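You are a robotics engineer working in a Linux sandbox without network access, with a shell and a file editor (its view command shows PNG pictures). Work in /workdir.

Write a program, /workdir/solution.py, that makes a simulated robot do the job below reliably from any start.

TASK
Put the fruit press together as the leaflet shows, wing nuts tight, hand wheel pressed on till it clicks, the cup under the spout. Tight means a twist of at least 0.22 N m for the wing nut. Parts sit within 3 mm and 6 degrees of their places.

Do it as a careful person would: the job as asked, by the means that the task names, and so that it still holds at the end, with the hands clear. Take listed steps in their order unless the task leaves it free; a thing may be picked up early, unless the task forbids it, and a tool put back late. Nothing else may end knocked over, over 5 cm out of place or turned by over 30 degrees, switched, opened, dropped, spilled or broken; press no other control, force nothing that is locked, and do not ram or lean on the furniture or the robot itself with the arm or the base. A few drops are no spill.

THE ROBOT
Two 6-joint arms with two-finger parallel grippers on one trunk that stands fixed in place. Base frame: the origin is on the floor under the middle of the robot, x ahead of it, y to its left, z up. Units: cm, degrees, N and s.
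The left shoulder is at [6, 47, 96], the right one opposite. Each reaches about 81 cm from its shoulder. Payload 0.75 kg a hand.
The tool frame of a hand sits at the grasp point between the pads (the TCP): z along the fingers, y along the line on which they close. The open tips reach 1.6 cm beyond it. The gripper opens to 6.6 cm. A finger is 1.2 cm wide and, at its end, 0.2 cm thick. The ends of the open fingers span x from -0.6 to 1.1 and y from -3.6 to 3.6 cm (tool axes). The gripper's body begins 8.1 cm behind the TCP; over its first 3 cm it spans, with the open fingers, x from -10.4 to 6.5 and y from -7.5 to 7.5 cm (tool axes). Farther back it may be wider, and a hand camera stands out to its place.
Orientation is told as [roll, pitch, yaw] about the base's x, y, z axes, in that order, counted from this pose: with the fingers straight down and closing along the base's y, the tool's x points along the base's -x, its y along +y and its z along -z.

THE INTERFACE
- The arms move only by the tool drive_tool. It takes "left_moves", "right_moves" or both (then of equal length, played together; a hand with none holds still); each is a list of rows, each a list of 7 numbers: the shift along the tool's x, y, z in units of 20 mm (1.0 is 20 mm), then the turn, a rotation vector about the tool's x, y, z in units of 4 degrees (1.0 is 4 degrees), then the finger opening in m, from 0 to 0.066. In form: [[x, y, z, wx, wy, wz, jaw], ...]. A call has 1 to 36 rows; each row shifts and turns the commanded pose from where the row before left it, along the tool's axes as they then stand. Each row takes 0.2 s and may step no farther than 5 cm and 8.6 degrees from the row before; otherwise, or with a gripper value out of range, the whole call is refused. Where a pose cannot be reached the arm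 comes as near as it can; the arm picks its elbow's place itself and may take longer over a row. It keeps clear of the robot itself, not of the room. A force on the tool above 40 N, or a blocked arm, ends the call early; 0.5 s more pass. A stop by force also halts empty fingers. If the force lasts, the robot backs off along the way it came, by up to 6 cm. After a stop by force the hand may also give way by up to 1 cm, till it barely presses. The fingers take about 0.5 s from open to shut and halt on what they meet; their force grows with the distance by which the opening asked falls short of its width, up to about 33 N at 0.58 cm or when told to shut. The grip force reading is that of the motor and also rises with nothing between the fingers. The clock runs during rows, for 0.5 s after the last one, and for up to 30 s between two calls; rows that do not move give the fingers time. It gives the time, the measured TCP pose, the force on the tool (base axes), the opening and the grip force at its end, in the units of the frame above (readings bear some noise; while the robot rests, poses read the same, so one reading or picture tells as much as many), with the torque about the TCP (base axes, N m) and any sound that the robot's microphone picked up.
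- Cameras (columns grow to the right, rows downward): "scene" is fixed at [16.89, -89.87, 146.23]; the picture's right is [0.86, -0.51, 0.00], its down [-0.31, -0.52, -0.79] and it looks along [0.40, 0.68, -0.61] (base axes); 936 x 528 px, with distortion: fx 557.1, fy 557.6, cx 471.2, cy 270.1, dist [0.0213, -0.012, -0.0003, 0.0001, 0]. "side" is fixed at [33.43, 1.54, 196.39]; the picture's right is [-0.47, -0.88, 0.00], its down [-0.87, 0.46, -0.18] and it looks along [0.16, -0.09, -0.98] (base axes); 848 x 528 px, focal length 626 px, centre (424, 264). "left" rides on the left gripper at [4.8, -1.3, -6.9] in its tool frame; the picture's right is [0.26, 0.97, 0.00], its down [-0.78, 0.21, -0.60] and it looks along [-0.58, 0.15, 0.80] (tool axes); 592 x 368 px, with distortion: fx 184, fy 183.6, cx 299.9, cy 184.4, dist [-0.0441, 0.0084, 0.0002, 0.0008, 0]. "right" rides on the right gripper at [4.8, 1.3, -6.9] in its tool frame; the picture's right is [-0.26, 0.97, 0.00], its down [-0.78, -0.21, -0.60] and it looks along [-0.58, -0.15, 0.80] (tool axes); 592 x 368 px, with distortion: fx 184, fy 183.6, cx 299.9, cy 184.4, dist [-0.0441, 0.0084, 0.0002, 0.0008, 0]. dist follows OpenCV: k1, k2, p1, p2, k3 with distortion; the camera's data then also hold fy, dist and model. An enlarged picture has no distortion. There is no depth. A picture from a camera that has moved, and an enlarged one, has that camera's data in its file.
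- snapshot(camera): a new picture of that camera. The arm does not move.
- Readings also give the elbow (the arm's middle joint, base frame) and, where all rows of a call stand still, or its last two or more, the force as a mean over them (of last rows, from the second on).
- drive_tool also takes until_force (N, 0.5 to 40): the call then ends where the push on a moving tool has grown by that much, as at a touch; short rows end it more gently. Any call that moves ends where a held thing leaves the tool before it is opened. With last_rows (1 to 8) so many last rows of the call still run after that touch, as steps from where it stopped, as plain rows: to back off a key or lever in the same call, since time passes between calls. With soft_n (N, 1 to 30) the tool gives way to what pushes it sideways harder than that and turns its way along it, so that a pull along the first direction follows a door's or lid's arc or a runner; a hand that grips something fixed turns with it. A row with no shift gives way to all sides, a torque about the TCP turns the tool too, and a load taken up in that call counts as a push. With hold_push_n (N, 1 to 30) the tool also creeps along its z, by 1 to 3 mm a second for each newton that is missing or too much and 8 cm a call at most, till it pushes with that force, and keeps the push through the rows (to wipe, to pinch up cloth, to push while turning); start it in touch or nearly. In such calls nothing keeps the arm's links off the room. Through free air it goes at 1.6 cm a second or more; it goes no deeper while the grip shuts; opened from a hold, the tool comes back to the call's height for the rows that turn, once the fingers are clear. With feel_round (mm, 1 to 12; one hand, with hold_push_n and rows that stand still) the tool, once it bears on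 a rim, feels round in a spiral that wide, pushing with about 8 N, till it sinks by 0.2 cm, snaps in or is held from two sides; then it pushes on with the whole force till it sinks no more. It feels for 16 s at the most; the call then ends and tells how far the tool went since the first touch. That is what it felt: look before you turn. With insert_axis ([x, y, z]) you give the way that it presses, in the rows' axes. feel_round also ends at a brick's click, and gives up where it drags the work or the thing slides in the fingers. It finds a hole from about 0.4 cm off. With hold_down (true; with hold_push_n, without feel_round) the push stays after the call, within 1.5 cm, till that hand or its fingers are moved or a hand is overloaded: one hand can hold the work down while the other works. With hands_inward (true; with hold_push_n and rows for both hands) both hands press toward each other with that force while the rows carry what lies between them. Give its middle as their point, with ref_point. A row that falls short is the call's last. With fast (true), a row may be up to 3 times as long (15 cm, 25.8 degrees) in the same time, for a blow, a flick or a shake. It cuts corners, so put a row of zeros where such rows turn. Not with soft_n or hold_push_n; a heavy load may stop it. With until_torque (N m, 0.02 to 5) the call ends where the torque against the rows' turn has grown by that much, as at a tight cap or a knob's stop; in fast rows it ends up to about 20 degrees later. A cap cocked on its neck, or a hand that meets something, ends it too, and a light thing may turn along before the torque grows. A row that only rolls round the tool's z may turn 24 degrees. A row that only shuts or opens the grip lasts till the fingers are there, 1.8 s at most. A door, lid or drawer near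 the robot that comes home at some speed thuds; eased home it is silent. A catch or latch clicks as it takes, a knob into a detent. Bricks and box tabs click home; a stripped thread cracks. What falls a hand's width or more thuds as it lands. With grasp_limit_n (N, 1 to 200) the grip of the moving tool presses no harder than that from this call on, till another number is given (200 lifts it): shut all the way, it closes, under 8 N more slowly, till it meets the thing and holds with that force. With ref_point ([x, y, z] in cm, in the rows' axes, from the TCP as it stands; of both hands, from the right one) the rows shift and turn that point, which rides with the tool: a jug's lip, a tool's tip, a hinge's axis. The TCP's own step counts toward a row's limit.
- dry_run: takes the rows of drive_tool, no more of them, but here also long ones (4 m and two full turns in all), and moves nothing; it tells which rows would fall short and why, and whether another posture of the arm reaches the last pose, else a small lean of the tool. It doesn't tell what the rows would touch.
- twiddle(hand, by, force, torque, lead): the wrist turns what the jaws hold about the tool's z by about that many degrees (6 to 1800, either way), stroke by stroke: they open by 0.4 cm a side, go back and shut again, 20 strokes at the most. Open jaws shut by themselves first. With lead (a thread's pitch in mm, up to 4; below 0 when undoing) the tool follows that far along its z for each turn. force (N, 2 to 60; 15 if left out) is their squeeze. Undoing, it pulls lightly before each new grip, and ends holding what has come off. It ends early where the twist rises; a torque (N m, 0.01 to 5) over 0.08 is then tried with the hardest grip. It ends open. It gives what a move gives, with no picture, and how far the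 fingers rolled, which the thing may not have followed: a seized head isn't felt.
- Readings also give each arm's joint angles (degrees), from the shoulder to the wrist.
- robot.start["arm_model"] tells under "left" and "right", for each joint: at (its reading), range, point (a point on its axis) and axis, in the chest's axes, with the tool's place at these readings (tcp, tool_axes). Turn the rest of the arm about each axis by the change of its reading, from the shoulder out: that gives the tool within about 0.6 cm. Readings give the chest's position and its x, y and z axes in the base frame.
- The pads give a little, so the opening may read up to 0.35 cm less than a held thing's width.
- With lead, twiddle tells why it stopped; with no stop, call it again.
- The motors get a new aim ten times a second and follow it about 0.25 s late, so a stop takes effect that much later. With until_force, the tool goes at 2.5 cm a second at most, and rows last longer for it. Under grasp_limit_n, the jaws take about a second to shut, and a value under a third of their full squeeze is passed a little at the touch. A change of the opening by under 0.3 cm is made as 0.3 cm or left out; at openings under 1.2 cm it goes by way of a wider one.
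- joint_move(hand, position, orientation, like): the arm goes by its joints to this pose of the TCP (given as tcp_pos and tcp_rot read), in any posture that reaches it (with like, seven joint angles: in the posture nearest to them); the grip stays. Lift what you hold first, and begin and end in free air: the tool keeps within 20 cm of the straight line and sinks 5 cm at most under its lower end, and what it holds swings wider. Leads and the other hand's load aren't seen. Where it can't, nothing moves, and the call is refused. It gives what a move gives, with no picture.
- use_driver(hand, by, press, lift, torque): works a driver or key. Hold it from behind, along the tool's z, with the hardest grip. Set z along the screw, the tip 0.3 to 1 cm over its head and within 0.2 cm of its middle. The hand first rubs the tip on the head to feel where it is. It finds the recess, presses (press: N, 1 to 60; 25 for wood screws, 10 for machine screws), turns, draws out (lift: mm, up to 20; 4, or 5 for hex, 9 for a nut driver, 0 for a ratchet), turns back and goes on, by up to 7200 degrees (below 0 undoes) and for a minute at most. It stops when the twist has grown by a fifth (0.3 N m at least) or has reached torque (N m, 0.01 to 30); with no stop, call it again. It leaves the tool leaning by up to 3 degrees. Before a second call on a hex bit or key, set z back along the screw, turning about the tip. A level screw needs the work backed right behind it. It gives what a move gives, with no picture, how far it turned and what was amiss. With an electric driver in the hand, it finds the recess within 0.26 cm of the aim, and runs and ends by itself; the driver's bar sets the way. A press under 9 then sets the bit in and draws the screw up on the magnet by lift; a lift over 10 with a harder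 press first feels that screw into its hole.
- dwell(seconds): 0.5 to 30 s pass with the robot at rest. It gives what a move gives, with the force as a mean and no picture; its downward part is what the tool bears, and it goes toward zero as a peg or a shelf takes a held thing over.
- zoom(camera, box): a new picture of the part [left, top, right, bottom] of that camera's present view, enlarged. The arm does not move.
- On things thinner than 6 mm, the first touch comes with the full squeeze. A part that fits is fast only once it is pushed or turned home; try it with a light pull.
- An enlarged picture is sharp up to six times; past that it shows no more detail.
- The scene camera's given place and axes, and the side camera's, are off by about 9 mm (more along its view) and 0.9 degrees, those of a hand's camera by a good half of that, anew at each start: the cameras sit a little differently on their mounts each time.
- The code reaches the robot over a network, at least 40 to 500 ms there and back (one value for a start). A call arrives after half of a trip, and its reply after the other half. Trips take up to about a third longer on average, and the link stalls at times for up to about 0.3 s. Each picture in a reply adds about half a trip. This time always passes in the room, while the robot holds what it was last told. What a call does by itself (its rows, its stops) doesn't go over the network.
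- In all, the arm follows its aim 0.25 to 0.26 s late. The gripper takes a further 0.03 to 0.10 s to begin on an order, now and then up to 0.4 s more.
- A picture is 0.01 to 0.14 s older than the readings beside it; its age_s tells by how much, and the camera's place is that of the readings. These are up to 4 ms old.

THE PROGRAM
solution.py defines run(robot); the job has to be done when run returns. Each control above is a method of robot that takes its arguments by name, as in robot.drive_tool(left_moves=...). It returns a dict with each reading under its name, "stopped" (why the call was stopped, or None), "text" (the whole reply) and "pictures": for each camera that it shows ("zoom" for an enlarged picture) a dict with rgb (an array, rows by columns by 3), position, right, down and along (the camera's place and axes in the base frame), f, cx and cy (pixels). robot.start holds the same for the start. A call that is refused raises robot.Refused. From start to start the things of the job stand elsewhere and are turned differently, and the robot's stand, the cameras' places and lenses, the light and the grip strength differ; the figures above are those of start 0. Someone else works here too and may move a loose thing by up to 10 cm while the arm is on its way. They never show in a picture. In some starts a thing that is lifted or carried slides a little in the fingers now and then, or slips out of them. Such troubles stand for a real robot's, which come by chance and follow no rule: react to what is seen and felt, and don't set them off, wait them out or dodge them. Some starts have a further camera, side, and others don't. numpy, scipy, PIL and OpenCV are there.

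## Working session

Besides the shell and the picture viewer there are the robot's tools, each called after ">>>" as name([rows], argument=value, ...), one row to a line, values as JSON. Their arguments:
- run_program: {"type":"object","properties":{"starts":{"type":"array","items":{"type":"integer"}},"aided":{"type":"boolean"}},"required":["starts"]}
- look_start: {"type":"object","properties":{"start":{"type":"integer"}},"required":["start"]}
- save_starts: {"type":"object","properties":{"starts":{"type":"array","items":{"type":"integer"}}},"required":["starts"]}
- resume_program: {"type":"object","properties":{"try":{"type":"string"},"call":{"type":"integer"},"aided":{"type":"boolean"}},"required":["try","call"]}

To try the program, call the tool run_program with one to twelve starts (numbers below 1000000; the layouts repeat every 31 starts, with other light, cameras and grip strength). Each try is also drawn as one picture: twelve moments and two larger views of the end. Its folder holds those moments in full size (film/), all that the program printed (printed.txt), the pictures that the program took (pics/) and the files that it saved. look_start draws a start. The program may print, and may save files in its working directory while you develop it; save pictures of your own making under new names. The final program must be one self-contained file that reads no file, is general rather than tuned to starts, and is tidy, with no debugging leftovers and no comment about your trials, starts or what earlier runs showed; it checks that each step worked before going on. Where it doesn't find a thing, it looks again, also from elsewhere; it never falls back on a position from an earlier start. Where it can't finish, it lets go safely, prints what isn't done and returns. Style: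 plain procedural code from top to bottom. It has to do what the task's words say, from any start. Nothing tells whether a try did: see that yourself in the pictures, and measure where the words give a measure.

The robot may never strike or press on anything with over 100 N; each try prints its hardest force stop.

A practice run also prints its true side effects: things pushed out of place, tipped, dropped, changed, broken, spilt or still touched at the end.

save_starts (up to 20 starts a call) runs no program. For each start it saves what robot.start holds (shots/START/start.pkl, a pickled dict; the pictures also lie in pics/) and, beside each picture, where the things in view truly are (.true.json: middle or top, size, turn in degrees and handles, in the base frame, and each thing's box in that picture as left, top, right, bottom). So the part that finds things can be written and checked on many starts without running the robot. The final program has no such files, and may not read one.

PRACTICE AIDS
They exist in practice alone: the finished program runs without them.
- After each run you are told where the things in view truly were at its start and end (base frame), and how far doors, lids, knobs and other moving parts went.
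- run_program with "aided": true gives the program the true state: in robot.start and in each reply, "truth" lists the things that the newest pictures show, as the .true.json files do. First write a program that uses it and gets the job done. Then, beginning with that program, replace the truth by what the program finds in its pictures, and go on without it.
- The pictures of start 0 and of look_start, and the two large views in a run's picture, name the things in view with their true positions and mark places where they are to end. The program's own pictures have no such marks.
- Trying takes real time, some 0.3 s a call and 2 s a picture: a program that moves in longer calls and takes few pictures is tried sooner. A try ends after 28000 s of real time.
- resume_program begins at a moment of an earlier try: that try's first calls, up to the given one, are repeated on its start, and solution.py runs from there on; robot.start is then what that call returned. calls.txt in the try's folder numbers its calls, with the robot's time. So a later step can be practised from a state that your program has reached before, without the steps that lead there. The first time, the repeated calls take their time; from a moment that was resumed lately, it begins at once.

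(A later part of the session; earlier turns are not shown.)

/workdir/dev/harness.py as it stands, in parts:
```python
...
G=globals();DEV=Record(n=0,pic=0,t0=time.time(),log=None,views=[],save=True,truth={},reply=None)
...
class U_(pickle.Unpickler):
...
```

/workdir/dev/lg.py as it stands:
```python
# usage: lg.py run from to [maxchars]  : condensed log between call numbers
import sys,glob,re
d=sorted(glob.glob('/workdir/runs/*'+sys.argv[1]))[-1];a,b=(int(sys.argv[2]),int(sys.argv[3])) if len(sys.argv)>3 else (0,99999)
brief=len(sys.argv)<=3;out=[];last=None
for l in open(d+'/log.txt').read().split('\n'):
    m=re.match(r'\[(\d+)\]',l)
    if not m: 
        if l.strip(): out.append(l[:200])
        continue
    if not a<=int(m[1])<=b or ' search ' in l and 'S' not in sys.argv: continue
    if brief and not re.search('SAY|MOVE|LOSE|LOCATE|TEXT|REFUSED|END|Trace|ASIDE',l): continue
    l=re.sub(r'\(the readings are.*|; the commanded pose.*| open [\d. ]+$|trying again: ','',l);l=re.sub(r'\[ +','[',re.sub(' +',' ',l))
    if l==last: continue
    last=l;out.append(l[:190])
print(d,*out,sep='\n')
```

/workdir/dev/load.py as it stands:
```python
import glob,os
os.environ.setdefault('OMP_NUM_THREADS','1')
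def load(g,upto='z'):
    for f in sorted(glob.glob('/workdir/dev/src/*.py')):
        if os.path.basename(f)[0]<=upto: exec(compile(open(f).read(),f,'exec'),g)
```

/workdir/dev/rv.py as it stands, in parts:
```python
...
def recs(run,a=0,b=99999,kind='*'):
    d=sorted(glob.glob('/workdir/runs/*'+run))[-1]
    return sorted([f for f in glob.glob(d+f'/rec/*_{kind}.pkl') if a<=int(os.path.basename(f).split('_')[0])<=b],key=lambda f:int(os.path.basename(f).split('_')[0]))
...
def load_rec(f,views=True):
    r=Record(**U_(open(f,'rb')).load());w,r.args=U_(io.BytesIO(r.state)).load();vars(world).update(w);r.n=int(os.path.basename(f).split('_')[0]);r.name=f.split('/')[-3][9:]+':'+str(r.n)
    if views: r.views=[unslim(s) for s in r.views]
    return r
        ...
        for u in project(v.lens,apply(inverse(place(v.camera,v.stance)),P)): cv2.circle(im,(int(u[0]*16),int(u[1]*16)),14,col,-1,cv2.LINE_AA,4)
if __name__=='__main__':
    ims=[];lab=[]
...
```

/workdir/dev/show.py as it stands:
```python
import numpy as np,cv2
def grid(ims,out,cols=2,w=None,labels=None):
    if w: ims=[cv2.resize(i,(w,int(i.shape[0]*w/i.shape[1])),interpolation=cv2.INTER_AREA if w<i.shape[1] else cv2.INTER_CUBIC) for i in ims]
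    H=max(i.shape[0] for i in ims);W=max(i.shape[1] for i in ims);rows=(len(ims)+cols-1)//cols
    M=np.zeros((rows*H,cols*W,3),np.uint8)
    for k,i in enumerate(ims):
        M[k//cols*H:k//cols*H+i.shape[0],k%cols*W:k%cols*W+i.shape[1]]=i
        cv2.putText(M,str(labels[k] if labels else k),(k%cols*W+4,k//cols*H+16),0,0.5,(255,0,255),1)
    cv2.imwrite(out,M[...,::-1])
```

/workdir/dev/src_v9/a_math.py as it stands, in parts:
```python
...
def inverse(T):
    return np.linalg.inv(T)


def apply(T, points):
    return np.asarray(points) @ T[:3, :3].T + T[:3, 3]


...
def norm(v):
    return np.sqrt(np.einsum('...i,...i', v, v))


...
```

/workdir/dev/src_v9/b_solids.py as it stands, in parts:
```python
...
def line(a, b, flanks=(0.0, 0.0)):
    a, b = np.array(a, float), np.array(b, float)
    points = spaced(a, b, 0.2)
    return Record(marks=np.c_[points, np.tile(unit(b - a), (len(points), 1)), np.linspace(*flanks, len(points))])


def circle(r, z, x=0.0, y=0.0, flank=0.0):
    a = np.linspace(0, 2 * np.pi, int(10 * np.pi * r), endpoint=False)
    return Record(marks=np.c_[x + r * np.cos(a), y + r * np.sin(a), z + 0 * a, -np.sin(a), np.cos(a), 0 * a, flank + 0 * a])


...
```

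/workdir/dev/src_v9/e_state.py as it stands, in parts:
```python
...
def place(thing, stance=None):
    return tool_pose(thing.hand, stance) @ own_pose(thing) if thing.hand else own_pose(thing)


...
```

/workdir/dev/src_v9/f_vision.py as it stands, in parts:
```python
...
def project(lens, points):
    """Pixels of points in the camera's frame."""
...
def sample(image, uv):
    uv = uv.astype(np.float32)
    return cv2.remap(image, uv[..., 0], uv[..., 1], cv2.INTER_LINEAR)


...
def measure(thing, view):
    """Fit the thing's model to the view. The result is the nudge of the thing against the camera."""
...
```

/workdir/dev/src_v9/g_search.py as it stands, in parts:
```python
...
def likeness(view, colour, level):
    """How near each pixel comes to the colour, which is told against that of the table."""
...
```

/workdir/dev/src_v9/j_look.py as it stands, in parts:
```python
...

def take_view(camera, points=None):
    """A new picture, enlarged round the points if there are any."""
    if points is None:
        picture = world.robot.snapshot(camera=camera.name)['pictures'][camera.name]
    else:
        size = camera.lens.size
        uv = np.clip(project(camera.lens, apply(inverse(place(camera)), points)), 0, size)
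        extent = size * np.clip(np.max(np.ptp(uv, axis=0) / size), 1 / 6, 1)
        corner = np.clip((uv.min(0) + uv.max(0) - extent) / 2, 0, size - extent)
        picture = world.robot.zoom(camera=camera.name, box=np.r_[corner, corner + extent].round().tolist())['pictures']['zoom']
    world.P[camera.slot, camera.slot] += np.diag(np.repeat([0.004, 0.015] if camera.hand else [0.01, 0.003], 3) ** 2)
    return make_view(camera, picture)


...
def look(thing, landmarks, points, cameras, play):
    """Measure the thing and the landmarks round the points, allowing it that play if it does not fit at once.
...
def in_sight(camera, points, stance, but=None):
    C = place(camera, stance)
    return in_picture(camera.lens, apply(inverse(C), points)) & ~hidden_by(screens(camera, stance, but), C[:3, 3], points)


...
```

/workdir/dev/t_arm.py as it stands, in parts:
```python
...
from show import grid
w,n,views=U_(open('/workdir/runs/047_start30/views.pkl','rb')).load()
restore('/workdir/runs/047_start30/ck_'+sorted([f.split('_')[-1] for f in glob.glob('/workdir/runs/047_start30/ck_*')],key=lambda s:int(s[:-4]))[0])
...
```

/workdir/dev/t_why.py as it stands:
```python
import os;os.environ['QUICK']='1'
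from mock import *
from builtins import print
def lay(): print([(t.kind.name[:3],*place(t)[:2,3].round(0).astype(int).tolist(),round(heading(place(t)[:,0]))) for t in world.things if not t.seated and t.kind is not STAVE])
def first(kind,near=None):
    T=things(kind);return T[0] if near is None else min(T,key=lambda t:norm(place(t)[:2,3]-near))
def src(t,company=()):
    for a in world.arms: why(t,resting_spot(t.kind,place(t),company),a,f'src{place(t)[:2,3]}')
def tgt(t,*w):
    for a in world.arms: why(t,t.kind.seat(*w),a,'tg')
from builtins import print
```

```bash
cd /workdir/dev; python rv.py 054_start199 408 440 3 480; python lg.py 054_start199 628 790 | cut -c1-150 | grep -v "misfit" | head -50
```

```text
/workdir/runs/054_start199
[628] MOVE stave right 42 cost 2.3 [50.37 -23.66] direct askew [0. 0.1] gc 0.9
[641] held 0.89 [0.11 0.22 -0.07 -0.2 0.14 0.28]
[647] seat look True right doubt [-0.05 -0.03 0. ] err[-0.01 -0.04 0.03] tilt 1/1
[653] seat look True scene right doubt [-0.01 -0.01 -0. ] err[-0.01 -0.08 0.01] tilt 1/1
[661] peck False [-0.04 0.02 -1.77]
[666] seat look True scene right doubt [-0.01 -0.01 -0. ] err[0.01 -0.07 -0.03] tilt 1/1
[669] seat look True left doubt [-0.01 0.01 0.01] err[0.02 -0.01 -0.01] tilt 1/1
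[671] peck True [0.04 -0. -1.29]
[673] lower True [-0.07 -0.09 -0.06] [-1.7, -0.3, 6.1]
[680] inspect stave [-3.25 4.47 5.58] lean 0.2 err[0.04 -0.04 -0.02] tilt 0/0
[680] == CHECKPOINT 10 install real 2194 cpu 340 mem 403
[682] MOVE stave left 42 cost 2.4 [50.41 33.67] direct askew [0. 0.1] gc 0.9
[695] held 0.89 [-0.05 0.02 0.04 0.11 -0.11 -0.1 ]
[701] seat look True left doubt [-0.05 0.02 -0. ] err[0.48 -0.26 -0.2 ] tilt 1/1
[707] seat look True left doubt [-0.05 0.03 0. ] err[0.46 -0.3 -0.19] tilt 0/1
[710] seat look True right doubt [-0.01 -0.04 0.02] err[0.03 0.15 -0.09] tilt 0/1
[718] peck False [0.15 -0.06 -1.81]
[725] seat look True right left doubt [-0.03 0.02 0.01] err[0.79 -0.42 -0.75] tilt 25/2
[728] seat look False right doubt [-1.19 0.85 0.01] err[0.78 -0.44 -0.82] tilt 25/2
[731] seat look False right doubt [-1.69 1.2 0.01] err[0.78 -0.45 -0.8 ] tilt 25/2
[736] peck True [0.01 0.02 -1.29]
[738] lower True [-0.45 0.58 -1.07] [1.3, -0.6, 7.9]
[746] inspect stave [-3.14 -4.65 5.42] lean 1.8 err[-3.06 0.83 -0.18] tilt 1/2
[746] == CHECKPOINT 11 install real 2328 cpu 348 mem 403
[748] MOVE stave left 90w cost 8.1 [50.52 28.47] direct askew [2. 4.] gc 3.0
[760] held 2.7 [0.05 0.04 0.02 -0.27 0.33 -0.15]
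[766] seat look True left doubt [-0.13 -0.01 0.01] err[0.45 -0.01 0. ] tilt 1/2
[776] seat look True scene left side doubt [-0.01 -0.01 0.01] err[0.01 -0.03 -0.08] tilt 2/3
[782] TEXT drive_tool None heard: thud
[782] peck True [0.26 -0.07 -0.7 ]
[784] lower True [-0.43 0.15 -0.5 ] [2.2, 1.3, 19.2]
[786] TEXT drive_tool None left hand out of reach, approached as far as the arm can: row 1 (row 1: the arm can't take that pose from this posture; sho
[786] SAY the arm met something on its way
```

View /workdir/pics/tmp.jpg

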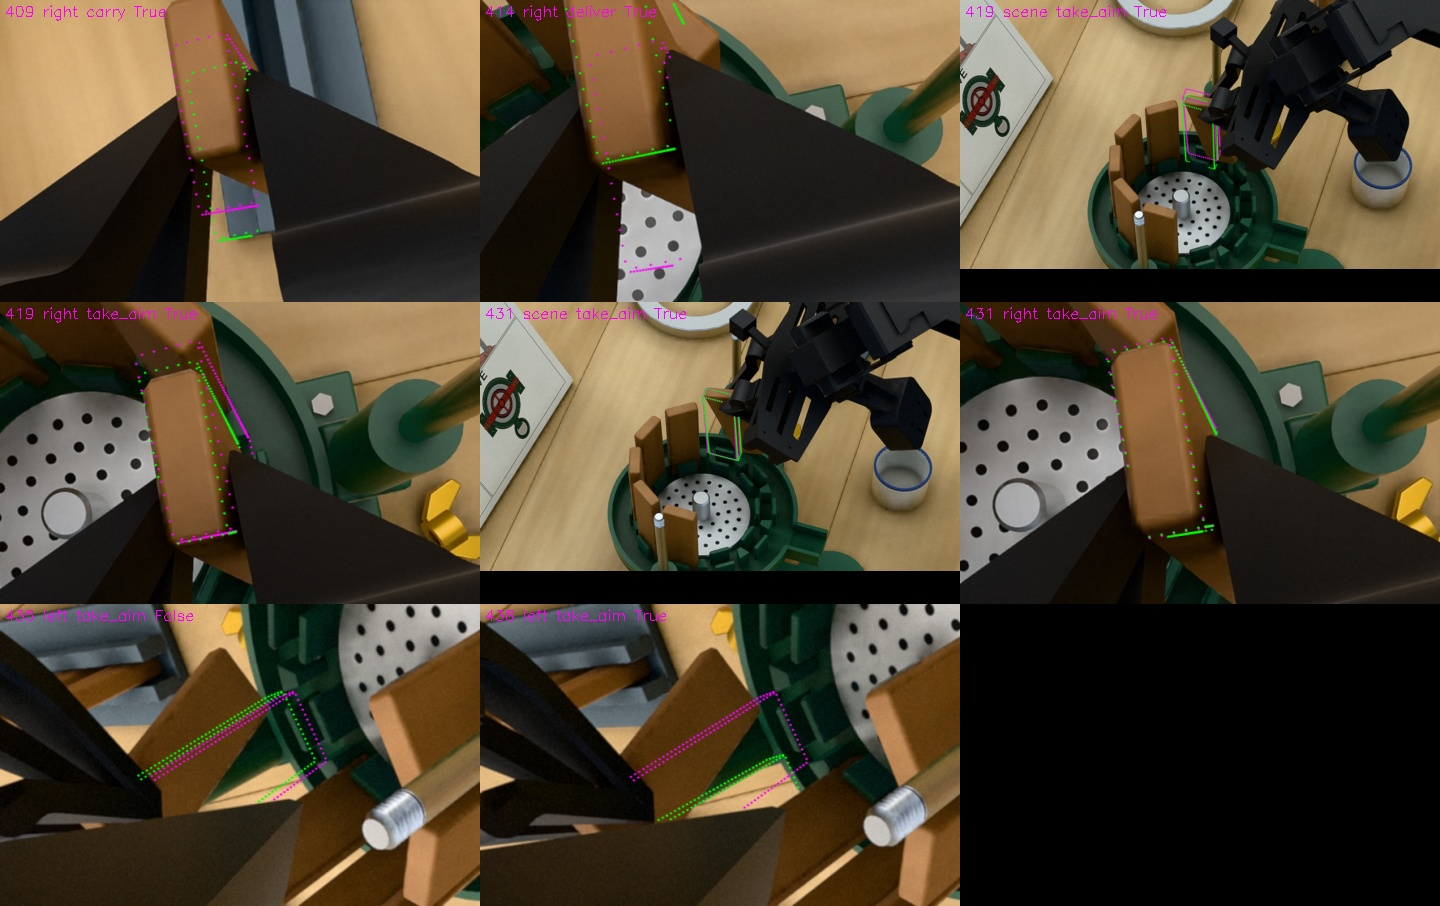

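```bash
cd /workdir/dev; cat t_l.py | head -40; sed -n 1,200p harness.py | grep -n "def \|G\[" | head -50; cat patch.py; ls /workdir/runs | tail -30; du -sh /workdir/runs; df -h /workdir | tail -1
```

```text
from t_why import *
for s in map(int,sys.argv[1:]):
    prepare(s);print(s,place(world.base)[:2,3]);lay()
7:def log(*a):
13:    def persistent_id(s,o):
20:    def persistent_load(s,k): return NAMED.get(k)
21:    def find_class(s,m,n): return Record if n in('Record','SimpleNamespace') else super().find_class(m,n)
22:def checkpoint(label,extra=None):
25:def restore(path,robot=None):
28:    def __init__(s,r): s._r=r;s.start=r.start;s.Refused=r.Refused
29:    def __getattr__(s,k):
30:        def f(**a):
44:def make_view(camera,picture):
46:def draw(v,things,scale=1):
53:def flush():
56:def measure(thing,view):
62:def fit(thing,view,*a):
68:def gname(g): return f"{round(np.degrees(np.arccos(np.clip(-g.T[2,2],-1,1))))}{'w' if g.width>2.7 else ''}{'^' if g.T[2,0]>0.01 else ''}"
69:def inventory():
71:def guarded(f,robot):
76:def find_base(views):
80:def search(kind,views,area=WORK_AREA,ways=(0,)):
85:def fit(thing,view,*a):
94:def measure(thing,view):
import sys
def sub(f,a,b,n=1):
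    p='/workdir/dev/src/'+f if not f.startswith('/') else f
    import glob
    p=glob.glob(p+'*')[0];s=open(p).read()
    assert s.count(a)==n,(f,s.count(a),a)
    open(p,'w').write(s.replace(a,b))
def func(f,name,new):
    import glob,re
    p=glob.glob('/workdir/dev/src/'+f+'*')[0];s=open(p).read()
    m=re.search(r'^def '+name+r'\(.*?(?=^\S|\Z)',s.replace('\n','\n'),re.S|re.M)
    i=s.index('def '+name+'(') if s.startswith('def '+name+'(') else s.index('\ndef '+name+'(')+1
    m=re.search(r'\n\n\n|\n*\Z',s[i:]);j=i+m.start()
    open(p,'w').write(s[:i]+new.strip('\n')+s[j:])
052_start137
052_start138
052_start140
052_start141
052_start143
052_start150
052_start162
052_start174
053_start155
053_start167
053_start168
053_start171
053_start172
053_start181
053_start186
053_start193
053_start205
053_start224
053_start236
054_start191
054_start192
054_start195
054_start199
054_start206
054_start208
054_start211
054_start213
054_start214
054_start215
054_start217
17G	/workdir/runs
/dev/vda        252G   19G   64G  23% /
```

```bash
cd /workdir/dev; sed -n 1,105p harness.py | cut -c1-220
```

```text
# development harness: logging, overlays, checkpoints
from load import load
load(globals())
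import pickle,time,os,sys,glob,traceback,builtins
np.set_printoptions(precision=2,suppress=True,linewidth=200)
G=globals();DEV=Record(n=0,pic=0,t0=time.time(),log=None,views=[],save=True,truth={},reply=None)
def log(*a):
    if DEV.log is None: DEV.log=open('log.txt','a')
    builtins.print(f'[{DEV.n}]',*[np.round(x,2) if isinstance(x,(float,np.floating,np.ndarray)) else x for x in a],file=DEV.log,flush=True)
NAMED={k:v for k,v in G.items() if isinstance(v,Record) and hasattr(v,'planes')}
NAMED['NO_WAY']=NO_WAY
class P_(pickle.Pickler):
    def persistent_id(s,o):
        if isinstance(o,Record):
            for k,v in NAMED.items():
                if o is v: return k
        if isinstance(o,Proxy): return 'robot'
        if isinstance(o,Record) and hasattr(o,'take'): return 'move'
class U_(pickle.Unpickler):
    def persistent_load(s,k): return NAMED.get(k)
    def find_class(s,m,n): return Record if n in('Record','SimpleNamespace') else super().find_class(m,n)
def checkpoint(label,extra=None):
    with open(f'ck_{DEV.n}.pkl','wb') as f: P_(f).dump((vars(world),DEV.n,extra))
    log('== CHECKPOINT',label,f'real {time.time()-DEV.t0:.0f} cpu {time.process_time():.0f} mem {__import__("resource").getrusage(0).ru_maxrss//1000}')
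def restore(path,robot=None):
    w,DEV.n,extra=U_(open(path,'rb')).load();vars(world).update(w);world.robot=robot;[vars(a).setdefault('bias',np.zeros(6)) for a in world.arms];return extra
class Proxy:
    def __init__(s,r): s._r=r;s.start=r.start;s.Refused=r.Refused
    def __getattr__(s,k):
        def f(**a):
            try: r=getattr(s._r,k)(**a)
            except s._r.Refused as e: log('REFUSED',k,str(e)[:200]);raise
            DEV.n+=1;DEV.reply=r
            if 'truth' in r and k in('zoom','snapshot'): DEV.truth=r['truth']
            if k not in('zoom','snapshot'):
                h=a.get('hand') or ('left' if 'left_moves' in a else 'right')
                builtins.print(DEV.n,round(r['t'],1),'<'.join(f.name for f in traceback.extract_stack()[-3:-10:-1] if f.name not in('w','<lambda>','drive','follow','<listcomp>'))[:50],h[0],r[h+'_tcp_pos'],r[h+'_tcp_rot']
            head='\n'.join(l for l in r['text'].split('\n') if not l.startswith(('t:','left_','right_','chest','left joints allow','right joints allow','stops so far')))
            if k not in('zoom','snapshot') and (r['stopped'] or head.strip()): log('TEXT',k,r['stopped'],head[:400].replace('\n',' | '))
            return r
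        return f
DEV.verbose=False
_mv=make_view
def make_view(camera,picture):
    flush();v=_mv(camera,picture);v.rgb=picture['rgb'];v.n=DEV.n;v.things=[];DEV.views.append(v);return v
def draw(v,things,scale=1):
    im=v.rgb.copy() if scale==1 else cv2.resize(v.rgb,None,fx=scale,fy=scale,interpolation=cv2.INTER_CUBIC)
    for t in things:
        P,D=visible_marks(t,v.camera,v.lens,v.stance,600)
        uv=project(v.lens,apply(inverse(place(v.camera,v.stance)),P))
        for u in (uv+0.5)*scale-0.5: cv2.circle(im,(int(u[0]*16),int(u[1]*16)),10,(255,0,255),-1,cv2.LINE_AA,4)
    return im
def flush():
    DEV.views.clear()
_measure=measure
def measure(thing,view):
    f=_measure(thing,view)
    if f and DEV.fits: log('  fit',view.camera.name,f'f{view.lens.f[0]:.0f}',thing.kind.name if thing.kind else 'fingers',f.count,f'q{f.quality:.2f} s{f.surprise:.1f}',f.nudge)
    return f
DEV.fits=False
_fit=fit
def fit(thing,view,*a):
    r=_fit(thing,view,*a)
    if DEV.save and hasattr(view,'rgb') and DEV.fits:
        view.things.append(thing);os.makedirs('ov',exist_ok=True)
        cv2.imwrite(f'ov/{view.n}.jpg',draw(view,view.things)[...,::-1],[1,88])
    return r
def gname(g): return f"{round(np.degrees(np.arccos(np.clip(-g.T[2,2],-1,1))))}{'w' if g.width>2.7 else ''}{'^' if g.T[2,0]>0.01 else ''}"
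def inventory():
    for t in world.things: log(' ',t.kind.name,place(t)[:3,3],round(heading(place(t)[:,0])),'seated'*t.seated)
def guarded(f,robot):
    try: f(Proxy(robot))
    except Exception: log(traceback.format_exc());print(traceback.format_exc()[-600:])
    log(f'END real {time.time()-DEV.t0:.0f} cpu {time.process_time():.0f}')
_fb=find_base
def find_base(views):
    with open('views.pkl','wb') as f: P_(f).dump((vars(world),DEV.n,views))
    _fb(views)
_search=search
def search(kind,views,area=WORK_AREA,ways=(0,)):
    t0=time.process_time();R=_search(kind,views,area,ways)
    if kind is not BASE: log(' search',kind.name,len(views),'|'.join(f'{T[0,3]:.1f},{T[1,3]:.1f},{T[2,3]:.1f} {heading(T[:,0]):.0f} s{q:.2f}' for T,q in R[:2]),f'{time.process_time()-t0:.1f}s')
    return R
_fit2=fit
def fit(thing,view,*a):
    r=_fit2(thing,view,*a)
    if r is False and DEV.bad and hasattr(view,'rgb') and thing.kind:
        os.makedirs('bad',exist_ok=True);f=DEV.last;n=f'bad/{view.n}_{view.camera.name}_{thing.kind.name}'
        log('  misfit',view.camera.name,thing.kind.name,f.count,f'q{f.quality:.2f} s{f.surprise:.1f}',f.nudge)
        x,P=world.x,world.P;believe(f);cv2.imwrite(n+'.jpg',draw(view,[thing])[...,::-1],[1,85]);world.x,world.P=x,P
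    return r
DEV.bad=True
_measure2=measure
def measure(thing,view):
    DEV.last=_measure2(thing,view);return DEV.last
```

```bash
cd /workdir/dev; cat > t_col.py <<'E'
# colours at the inner points of staves in recorded looks
from rv import *
GRID=np.array([(x,0,z) for x in (-0.8,0,0.8) for z in np.linspace(0.6,8.4,14)])
def tables(run):
    d=sorted(glob.glob('/workdir/runs/*'+run))[-1];w,n,views=U_(open(d+'/views.pkl','rb')).load();vars(world).update(w);out={}
    world.things=[]
    for v in views:
        likeness(v,'oak',0)
        if v.maps['table'] is not TABLE_COLOUR: out.setdefault(v.camera.name,[]).append(v.maps['table'])
    return {k:np.median(v,0) for k,v in out.items()}
def err(thing,truth):
    B=place(world.base);N=at(*(np.round(B[:2,3]/5)*5),74);c=apply(N@inverse(B)@place(thing),thing.kind.middle)
    L=[t for t in truth or [] if 'stave' in t['name'] and 'centre' in t]
    return min([norm(np.array(t['centre'])-c) for t in L]+[9])
def replay(r):
    vs=list(r.views);byname={v.camera.name:v for v in vs}
    G['take_view']=lambda camera,points=None: byname[camera.name]
    a=r.args
    import harness;harness.take_view=G['take_view']
    cams=[c for c in world.cameras if c.name in byname]
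    return look(a[0],a[1],a[2],cams,a[4])
if __name__=='__main__':
    out=[]
    for run in sys.argv[1:]:
        tb=tables(run);print(run,tb)
        for f in recs(run,kind='look'):
            r=load_rec(f,False)
            if r.args[0].kind is not STAVE: continue
            r=load_rec(f);t=r.args[0]
            try: res=replay(r)
            except KeyError: continue
            e=err(t,r.truth)
            for v in r.views:
                P=apply(place(t),GRID);s=in_sight(v.camera,P,v.stance,t)
                if s.sum()<2: continue
                uv=project(v.lens,apply(inverse(place(v.camera,v.stance)),P[s]));m=measure(t,v)
                out.append(dict(name=r.name,cam=v.camera.name,stack=r.stack[-2],res=res,err=e,held=bool(t.hand),col=sample(v.image,uv[None])[0]-tb.get(v.camera.name,TABLE_COLOUR),q=m.quality if m else -1,n=m.count if m else 0))
    pickle.dump(out,open(f'/tmp/col_{sys.argv[1]}.pkl','wb'))
E
(time python t_col.py 054_start199 054_start191 054_start206 054_start208 054_start211) > /tmp/a.txt 2>&1 & (time python t_col.py 054_start192 054_start195 054_start213 054_start214 054_start215 054_start217) > /tmp/b.txt 2>&1; wait; cat /tmp/a.txt /tmp/b.txt | cut -c1-260
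```

```text
054_start199 {'scene': array([5.07, 0.2 , 0.3 ], dtype=float32), 'side': array([5.02, 0.34, 0.36], dtype=float32), 'right': array([5.1 , 0.28, 0.33], dtype=float32), 'left': array([4.97, 0.29, 0.35], dtype=float32)}
054_start191 {'scene': array([4.97, 0.32, 0.4 ], dtype=float32), 'side': array([4.96, 0.33, 0.4 ], dtype=float32), 'right': array([4.81, 0.28, 0.38], dtype=float32), 'left': array([4.9 , 0.32, 0.4 ], dtype=float32)}
054_start206 {'scene': array([4.92, 0.3 , 0.32], dtype=float32), 'side': array([4.95, 0.3 , 0.33], dtype=float32), 'right': array([4.9 , 0.28, 0.31], dtype=float32), 'left': array([5.  , 0.29, 0.32], dtype=float32)}
054_start208 {'scene': array([5.28, 0.27, 0.27], dtype=float32), 'side': array([4.83, 0.3 , 0.27], dtype=float32), 'right': array([5.12, 0.27, 0.28], dtype=float32), 'left': array([5.1 , 0.3 , 0.27], dtype=float32)}
054_start211 {'scene': array([5.02, 0.26, 0.31], dtype=float32), 'side': array([4.97, 0.23, 0.28], dtype=float32), 'right': array([4.8 , 0.29, 0.32], dtype=float32), 'left': array([4.99, 0.27, 0.33], dtype=float32)}

real	2m18.536s
user	2m10.062s
sys	0m1.438s
054_start192 {'scene': array([4.97, 0.38, 0.38], dtype=float32), 'side': array([5.1 , 0.34, 0.34], dtype=float32), 'right': array([5.17, 0.31, 0.35], dtype=float32), 'left': array([5.09, 0.35, 0.35], dtype=float32)}
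054_start195 {'scene': array([5.1 , 0.2 , 0.29], dtype=float32), 'side': array([4.92, 0.36, 0.36], dtype=float32), 'right': array([4.97, 0.19, 0.28], dtype=float32), 'left': array([5.09, 0.06, 0.24], dtype=float32)}
054_start213 {'scene': array([4.9 , 0.28, 0.33], dtype=float32), 'side': array([4.93, 0.3 , 0.33], dtype=float32), 'right': array([4.87, 0.33, 0.34], dtype=float32), 'left': array([5.  , 0.27, 0.32], dtype=float32)}
054_start214 {'scene': array([5.03, 0.3 , 0.31], dtype=float32), 'side': array([4.98, 0.27, 0.29], dtype=float32), 'left': array([5.01, 0.29, 0.29], dtype=float32), 'right': array([5.03, 0.23, 0.27], dtype=float32)}
054_start215 {'scene': array([4.92, 0.28, 0.37], dtype=float32), 'side': array([4.76, 0.3 , 0.39], dtype=float32), 'right': array([4.77, 0.3 , 0.37], dtype=float32), 'left': array([4.99, 0.29, 0.36], dtype=float32)}
054_start217 {'scene': array([4.87, 0.32, 0.37], dtype=float32), 'side': array([4.87, 0.31, 0.38], dtype=float32), 'right': array([4.77, 0.38, 0.4 ], dtype=float32), 'left': array([4.88, 0.4 , 0.39], dtype=float32)}

real	2m51.621s
user	2m41.164s
sys	0m2.744s
```

```bash
cd /workdir/dev; cat > t_col2.py <<'E'
import pickle,glob,numpy as np,cv2
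np.set_printoptions(precision=2,suppress=True,linewidth=200)
D=[x for f in glob.glob('/tmp/col_*.pkl') for x in pickle.load(open(f,'rb'))]
good=[x for x in D if x['err']<0.25 and x['res']]
print(len(D),len(good))
for cams in (('scene','side'),('left','right')):
    C=np.vstack([x['col'] for x in good if x['cam'] in cams])
    print(cams,len(C));print(np.percentile(C,[1,5,25,50,75,95,99],axis=0))
    for lo,hi in ((-3,-1.8),(-1.8,-1.4),(-1.4,-1),(-1,-.6),(-.6,-.2),(-.2,1)):
        c=C[(C[:,0]>lo)&(C[:,0]<=hi)]
        if len(c): print(lo,hi,len(c),np.percentile(c[:,1]+c[:,2],[2,10,50,90]))
im=np.full((600,1200,3),255,np.uint8)
for k,sel in enumerate((good,[x for x in D if x['err']>0.6 and x['err']<9 or x['res'] is False])):
    for x in sel:
        for c in x['col']: cv2.circle(im,(int(600*k+450+c[0]*150),int(330-(c[1]+c[2])*200)),1,(0,0,200) if x['cam'] in('scene','side') else (200,0,0),-1)
    cv2.line(im,(600*k,330),(600*k+600,330),(0,0,0));cv2.line(im,(600*k+450,0),(600*k+450,600),(0,0,0))
cv2.imwrite('/workdir/pics/tmp.png',im)
E
python t_col2.py
```

```text
1448 1125
('scene', 'side') 12348
[[-1.54 -0.16 -0.22]
 [-1.3   0.17  0.04]
 [-1.01  0.25  0.26]
 [-0.82  0.3   0.44]
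 [-0.56  0.33  0.61]
 [-0.13  0.37  0.74]
 [-0.01  0.39  0.79]]
-3 -1.8 7 [-0.34 -0.27  0.06  0.5 ]
-1.8 -1.4 321 [-0.64 -0.05  0.64  1.03]
-1.4 -1 2842 [-0.01  0.71  0.97  1.11]
-1 -0.6 5758 [0.29 0.58 0.8  1.03]
-0.6 -0.2 2437 [0.09 0.25 0.46 0.64]
-0.2 1 983 [0.09 0.2  0.24 0.3 ]
('left', 'right') 27388
[[-1.72  0.11 -0.05]
 [-1.41  0.18  0.06]
 [-1.11  0.27  0.29]
 [-0.89  0.31  0.52]
 [-0.63  0.34  0.64]
 [-0.2   0.38  0.77]
 [ 0.    0.41  0.83]]
-3 -1.8 201 [-0.72 -0.59 -0.11  0.42]
-1.8 -1.4 1263 [-0.26  0.29  0.78  1.02]
-1.4 -1 8880 [0.53 0.77 1.   1.16]
-1 -0.6 10697 [0.36 0.55 0.84 1.03]
-0.6 -0.2 5002 [0.19 0.24 0.42 0.68]
-0.2 1 1345 [0.09 0.2  0.25 0.33]
```

View /workdir/pics/tmp.png

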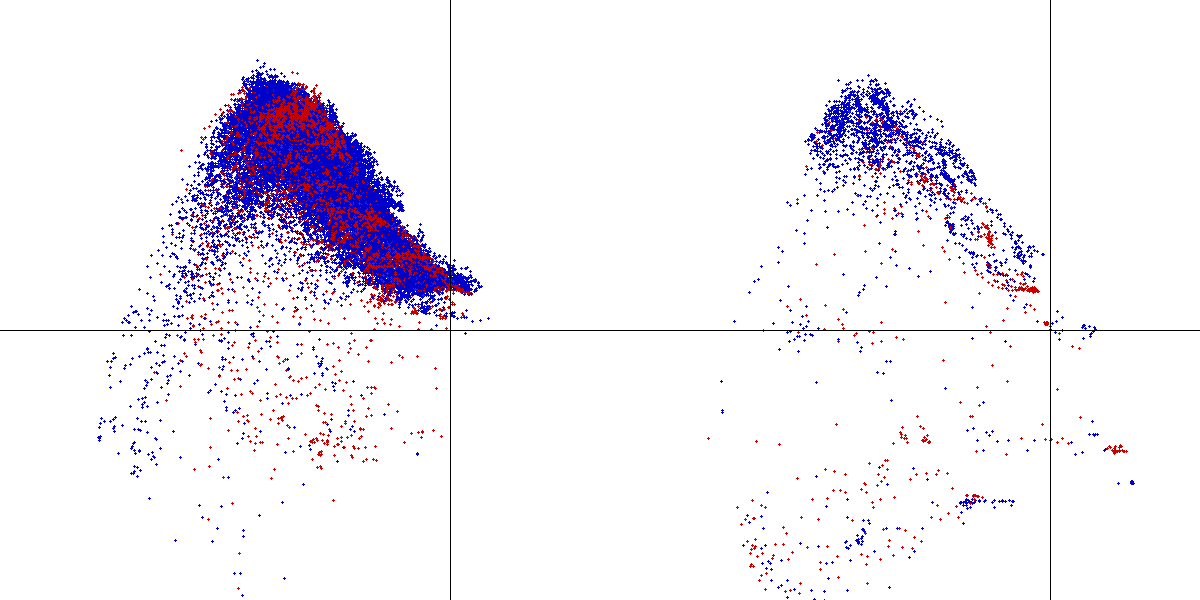

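```bash
cd /workdir/dev; cat > t_col3.py <<'E'
import pickle,glob,numpy as np
np.set_printoptions(precision=2,suppress=True,linewidth=200)
D=[x for f in glob.glob('/tmp/col_*.pkl') for x in pickle.load(open(f,'rb'))]
for x in D:
    c=x['col'];x['f']=np.sum((c[:,1]+c[:,2]<0.08)&(c[:,0]>-1.55))/(len(c)+4)
good=[x for x in D if x['err']<0.25 and x['res']]
print(np.percentile([x['f'] for x in good],[50,90,95,99,100]), np.percentile([x['q'] for x in good if x['n']>30],[1,5,10,25,50]))
for x in D:
    if x['f']>0.12 or (x['err']>0.5 and x['err']<9 and x['res']): print(x['name'],x['cam'],x['stack'],x['res'],'err %.2f f %.2f n %d q %.2f cnt %d'%(x['err'],x['f'],len(x['col']),x['q'],x['n']))
E
python t_col3.py
```

```text
[0.   0.03 0.07 0.21 0.69] [0.33 0.47 0.54 0.64 0.74]
199:170 left deliver True err 0.61 f 0.00 n 41 q 0.79 cnt 122
199:345 right shove True err 0.66 f 0.00 n 42 q 0.86 cnt 168
199:400 right grasp True err 0.93 f 0.90 n 36 q 0.45 cnt 117
199:404 right grasp True err 0.54 f 0.02 n 42 q 0.57 cnt 123
199:409 right carry True err 1.15 f 0.22 n 14 q 0.38 cnt 50
199:414 right deliver True err 1.02 f 0.00 n 27 q 0.87 cnt 34
199:419 scene take_aim True err 1.57 f 0.30 n 39 q 0.45 cnt 154
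199:419 right take_aim True err 1.57 f 0.00 n 33 q 0.30 cnt 133
199:431 scene take_aim True err 1.36 f 0.22 n 37 q 0.14 cnt 154
199:431 right take_aim True err 1.36 f 0.00 n 39 q 0.61 cnt 122
199:435 left take_aim False err 1.31 f 0.31 n 31 q 0.64 cnt 110
199:438 left take_aim True err 2.87 f 0.67 n 8 q 0.64 cnt 73
199:446 scene sits_well False err 2.43 f 0.20 n 36 q 0.25 cnt 150
199:446 left sits_well False err 2.43 f 0.32 n 30 q 0.36 cnt 129
199:601 left take_aim True err 0.09 f 0.18 n 24 q 0.85 cnt 126
199:700 left deliver True err 0.58 f 0.02 n 42 q 0.77 cnt 185
199:706 left take_aim True err 0.58 f 0.00 n 42 q 0.79 cnt 185
199:723 right take_aim True err 1.22 f 0.11 n 34 q 0.10 cnt 162
199:723 left take_aim True err 1.22 f 0.00 n 42 q 0.57 cnt 180
199:730 right take_aim False err 1.20 f 0.13 n 34 q 0.43 cnt 162
199:742 scene sits_well True err 3.17 f 0.64 n 7 q 0.75 cnt 41
199:742 right sits_well True err 3.17 f 0.24 n 38 q 0.19 cnt 162
199:742 left sits_well True err 3.17 f 0.18 n 41 q 0.22 cnt 153
199:742 side sits_well True err 3.17 f 0.59 n 33 q 0.48 cnt 117
199:786 scene sits_well False err 2.82 f 0.32 n 24 q 0.30 cnt 109
199:786 left sits_well False err 2.82 f 0.57 n 33 q 0.58 cnt 78
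199:786 side sits_well False err 2.82 f 0.24 n 42 q 0.18 cnt 147
199:796 right sits_well True err 1.91 f 0.00 n 35 q 0.61 cnt 127
199:803 left grasp True err 9.00 f 0.72 n 42 q 0.44 cnt 125
199:806 left grasp False err 9.00 f 0.80 n 42 q 0.44 cnt 165
199:807 side grasp True err 9.00 f 0.87 n 42 q 0.51 cnt 120
191:212 side take_aim True err 0.15 f 0.43 n 3 q 0.68 cnt 40
191:223 side take_aim True err 0.21 f 0.43 n 3 q 0.04 cnt 47
191:236 side take_aim True err 0.16 f 0.69 n 9 q 0.87 cnt 54
206:343 right deliver True err 0.67 f 0.00 n 42 q 0.71 cnt 183
206:347 scene take_aim True err 0.64 f 0.03 n 34 q 0.56 cnt 163
206:347 right take_aim True err 0.64 f 0.00 n 42 q 0.76 cnt 184
206:385 scene take_aim True err 0.11 f 0.14 n 18 q 0.66 cnt 124
206:395 scene take_aim True err 0.06 f 0.13 n 19 q 0.70 cnt 125
206:410 scene take_aim True err 0.02 f 0.14 n 18 q 0.66 cnt 125
206:423 scene take_aim True err 0.06 f 0.22 n 19 q 0.59 cnt 124
206:531 right sits_well True err 0.13 f 0.27 n 40 q 0.59 cnt 93
206:633 left grasp True err 0.53 f 0.00 n 42 q 0.79 cnt 174
208:483 side take_aim True err 0.02 f 0.56 n 5 q 0.83 cnt 39
211:230 scene take_aim True err 0.06 f 0.16 n 15 q 0.40 cnt 58
211:247 scene take_aim True err 0.10 f 0.18 n 13 q 0.46 cnt 55
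211:262 scene take_aim True err 0.09 f 0.19 n 12 q 0.51 cnt 63
211:402 right grasp True err 0.52 f 0.00 n 42 q 0.87 cnt 151
211:405 right grasp True err 0.51 f 0.00 n 42 q 0.88 cnt 146
211:439 left grasp True err 0.55 f 0.00 n 10 q 0.84 cnt 68
211:442 left grasp True err 0.54 f 0.00 n 16 q 0.83 cnt 70
211:447 left carry True err 0.52 f 0.00 n 30 q 0.86 cnt 97
192:118 right grasp True err 0.76 f 0.00 n 36 q 0.97 cnt 88
192:121 right grasp True err 0.77 f 0.00 n 36 q 0.97 cnt 88
192:126 right carry True err 0.86 f 0.00 n 41 q 0.98 cnt 91
192:130 right deliver True err 1.33 f 0.00 n 41 q 0.96 cnt 91
192:135 scene take_aim True err 0.65 f 0.25 n 16 q 0.28 cnt 114
192:135 right take_aim True err 0.65 f 0.00 n 41 q 0.96 cnt 90
192:135 side take_aim True err 0.65 f 0.24 n 30 q 0.63 cnt 77
192:166 right grasp True err 0.76 f 0.00 n 36 q 0.94 cnt 88
192:169 right grasp True err 0.71 f 0.00 n 36 q 0.97 cnt 87
192:174 right carry True err 0.70 f 0.00 n 34 q 0.93 cnt 82
192:178 right deliver True err 1.00 f 0.00 n 35 q 0.95 cnt 81
192:182 right take_aim True err 1.30 f 0.00 n 35 q 0.95 cnt 81
192:182 side take_aim True err 1.30 f 0.61 n 37 q 0.68 cnt 111
192:197 right take_aim True err 1.52 f 0.00 n 34 q 0.67 cnt 79
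192:197 side take_aim True err 1.52 f 0.51 n 35 q 0.29 cnt 140
192:201 left take_aim True err 0.55 f 0.00 n 33 q 0.63 cnt 145
192:212 right take_aim True err 0.81 f 0.00 n 30 q 0.47 cnt 79
192:212 left take_aim True err 0.81 f 0.00 n 34 q 0.60 cnt 154
192:212 side take_aim True err 0.81 f 0.14 n 33 q 0.30 cnt 134
192:225 right take_aim True err 0.88 f 0.00 n 30 q 0.67 cnt 79
192:225 left take_aim True err 0.88 f 0.03 n 35 q 0.63 cnt 150
192:225 side take_aim True err 0.88 f 0.14 n 32 q 0.39 cnt 139
192:230 left take_aim True err 0.87 f 0.00 n 35 q 0.61 cnt 150
192:241 right take_aim True err 0.94 f 0.00 n 31 q 0.68 cnt 79
192:241 left take_aim True err 0.94 f 0.00 n 35 q 0.62 cnt 149
192:241 side take_aim True err 0.94 f 0.14 n 32 q 0.61 cnt 141
192:291 right grasp True err 0.53 f 0.00 n 36 q 0.87 cnt 112
192:294 right grasp True err 0.55 f 0.00 n 36 q 0.77 cnt 112
192:299 right carry True err 0.56 f 0.00 n 42 q 0.98 cnt 107
192:303 right deliver True err 0.65 f 0.00 n 42 q 0.99 cnt 108
192:307 side take_aim True err 0.33 f 0.19 n 33 q 0.22 cnt 130
192:382 right grasp True err 0.54 f 0.00 n 36 q 0.85 cnt 112
192:385 right grasp True err 0.66 f 0.00 n 36 q 0.87 cnt 112
192:390 right carry True err 0.64 f 0.00 n 42 q 0.78 cnt 123
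192:394 right deliver True err 0.95 f 0.00 n 42 q 0.89 cnt 128
192:398 scene take_aim True err 0.52 f 0.08 n 20 q 0.65 cnt 58
192:398 right take_aim True err 0.52 f 0.00 n 42 q 0.97 cnt 129
192:398 side take_aim True err 0.52 f 0.07 n 36 q 0.71 cnt 131
192:424 right grasp True err 0.53 f 0.00 n 42 q 0.67 cnt 192
192:428 right grasp True err 0.54 f 0.00 n 42 q 0.88 cnt 147
192:467 left grasp True err 0.56 f 0.00 n 42 q 0.72 cnt 166
192:471 left grasp True err 0.76 f 0.00 n 42 q 0.73 cnt 122
192:691 right take_aim True err 0.08 f 0.14 n 18 q 0.65 cnt 128
195:155 side take_aim True err 0.11 f 0.13 n 19 q 0.58 cnt 130
195:581 side sits_well False err 0.80 f 0.41 n 33 q 0.19 cnt 113
213:118 right grasp True err 0.55 f 0.00 n 36 q 0.67 cnt 112
213:122 right grasp True err 0.54 f 0.00 n 36 q 0.77 cnt 153
213:127 right carry True err 0.59 f 0.00 n 42 q 0.84 cnt 158
213:135 scene take_aim True err 0.18 f 0.27 n 7 q 0.23 cnt 85
213:143 scene take_aim True err 0.14 f 0.40 n 6 q 0.49 cnt 72
213:215 right carry True err 0.53 f 0.00 n 33 q 0.85 cnt 116
213:232 left take_aim True err 0.51 f 0.06 n 28 q 0.54 cnt 102
213:242 scene take_aim True err 0.22 f 0.19 n 32 q 0.77 cnt 108
213:269 right grasp True err 0.80 f 0.00 n 42 q 0.59 cnt 163
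213:277 right carry True err 0.62 f 0.00 n 36 q 0.82 cnt 143
213:281 right deliver True err 0.35 f 0.20 n 36 q 0.68 cnt 148
213:287 right take_aim True err 0.10 f 0.12 n 36 q 0.71 cnt 151
213:305 right grasp True err 0.55 f 0.00 n 42 q 0.75 cnt 174
213:308 right grasp True err 0.59 f 0.00 n 42 q 0.88 cnt 177
213:313 right carry True err 0.65 f 0.00 n 12 q 0.77 cnt 45
213:348 left grasp True err 0.57 f 0.00 n 42 q 0.74 cnt 130
213:462 scene take_aim True err 0.13 f 0.33 n 14 q 0.81 cnt 100
214:152 left carry True err 0.56 f 0.00 n 42 q 0.68 cnt 118
215:329 side install True err 0.26 f 0.29 n 10 q 0.18 cnt 99
215:464 side take_aim True err 0.09 f 0.24 n 17 q 0.78 cnt 94
215:475 side take_aim True err 0.09 f 0.25 n 16 q 0.65 cnt 95
215:606 side sits_well True err 0.13 f 0.19 n 32 q 0.50 cnt 61
217:70 right deliver True err 0.72 f 0.00 n 42 q 0.73 cnt 174
217:82 right deliver True err 0.69 f 0.00 n 42 q 0.78 cnt 175
217:133 right deliver True err 0.58 f 0.00 n 42 q 0.79 cnt 180
217:138 right take_aim True err 0.65 f 0.00 n 42 q 0.84 cnt 179
217:138 side take_aim True err 0.65 f 0.10 n 36 q 0.31 cnt 159
217:383 side sits_well True err 0.15 f 0.14 n 25 q 0.64 cnt 132
217:409 scene take_aim True err 0.16 f 0.19 n 17 q 0.55 cnt 128
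217:409 side take_aim True err 0.16 f 0.18 n 29 q 0.44 cnt 136
217:560 right deliver True err 0.67 f 0.00 n 42 q 0.72 cnt 127
217:565 right take_aim True err 0.65 f 0.00 n 42 q 0.77 cnt 126
217:575 side sits_well True err 0.02 f 0.21 n 10 q 0.76 cnt 60
217:763 right deliver True err 0.53 f 0.00 n 42 q 0.64 cnt 189
217:767 right take_aim True err 0.55 f 0.00 n 42 q 0.70 cnt 186
217:767 side take_aim True err 0.55 f 0.18 n 29 q 0.25 cnt 108
```

```bash
cd /workdir/runs; grep -l "slipped out" 0[3-5]*/log.txt | while read f; do d=$(dirname $f); grep -B1 "slipped out" $f | grep LOSE | while read l; do n=$(echo $l | sed 's/^\[\([0-9]*\)\].*/\1/'); echo "$d $l $(grep "^$n " $d/readings.txt | awk '{print $3}' | cut -c1-40) -> $(awk -v n=$n -F'[][]' '$2>n && /LOCATE/ {print; exit}' $f | cut -c1-60)"; done; done; ls -d 0[45]* | wc -l
```

```text
047_start30 [241]   LOSE nut [ 38.01 -10.08 104.32]  -> [247]   LOCATE nut True [ 29.7  -10.47  74.84]
048_start48 [498]   LOSE stave [59.13 43.89 77.84] glide<fetch<install<fill_pockets -> [503]   LOCATE stave True [52.79 29.57 74.5 ]
049_start63 [1016]   LOSE nut [50.77 -4.9  94.62] run_up<settle<thread_in<deliver<carry<in -> [1031]   LOCATE nut True [46.37 -7.89 76.22]
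049_start65 [736]   LOSE nut [50.12  4.49 94.48] run_up<settle<thread_in<deliver<carry<in -> [771]   LOCATE nut True [32.28 27.17 74.84]
049_start65 [853]   LOSE nut [48.12  1.33 98.53] sweep<travel<near<deliver<carry<install -> [882]   LOCATE nut True [54.7   6.99 74.  ]
050_start43 [138]   LOSE yoke [66.66  7.78 96.97] sweep<travel<near<deliver<carry<install -> [144]   LOCATE yoke True [68.75 15.64 74.  ]
050_start45 [158]   LOSE yoke [49.32 -8.09 88.86] draw_out<put_aside<tidy_up<install -> 
051_start85 [73]   LOSE strainer [72.8  31.34 92.36] sweep<travel<near<deliver<carry<install -> [78]   LOCATE strainer True [79.13 30.24 73.99]
054_start195 [621]   LOSE hoop [ 58.73 -21.35  88.99] sweep<travel<near<deliver<carry<install -> [628]   LOCATE hoop True [ 60.55 -21.63  74.  ]
054_start208 [886]   LOSE nut [ 48.21 -16.36  91.68] sweep<travel<near<deliver<carry<install -> [896]   LOCATE nut True [ 43.12 -15.6   74.  ]
054_start213 [665]   LOSE sleeve [ 55.51 -58.21  77.14] draw_out<carry<install<run<main -> [672]   LOCATE sleeve True [ 55.34 -57.75  74.  ]
81grep: 047_start30/readings.txt: No such file or directory
```

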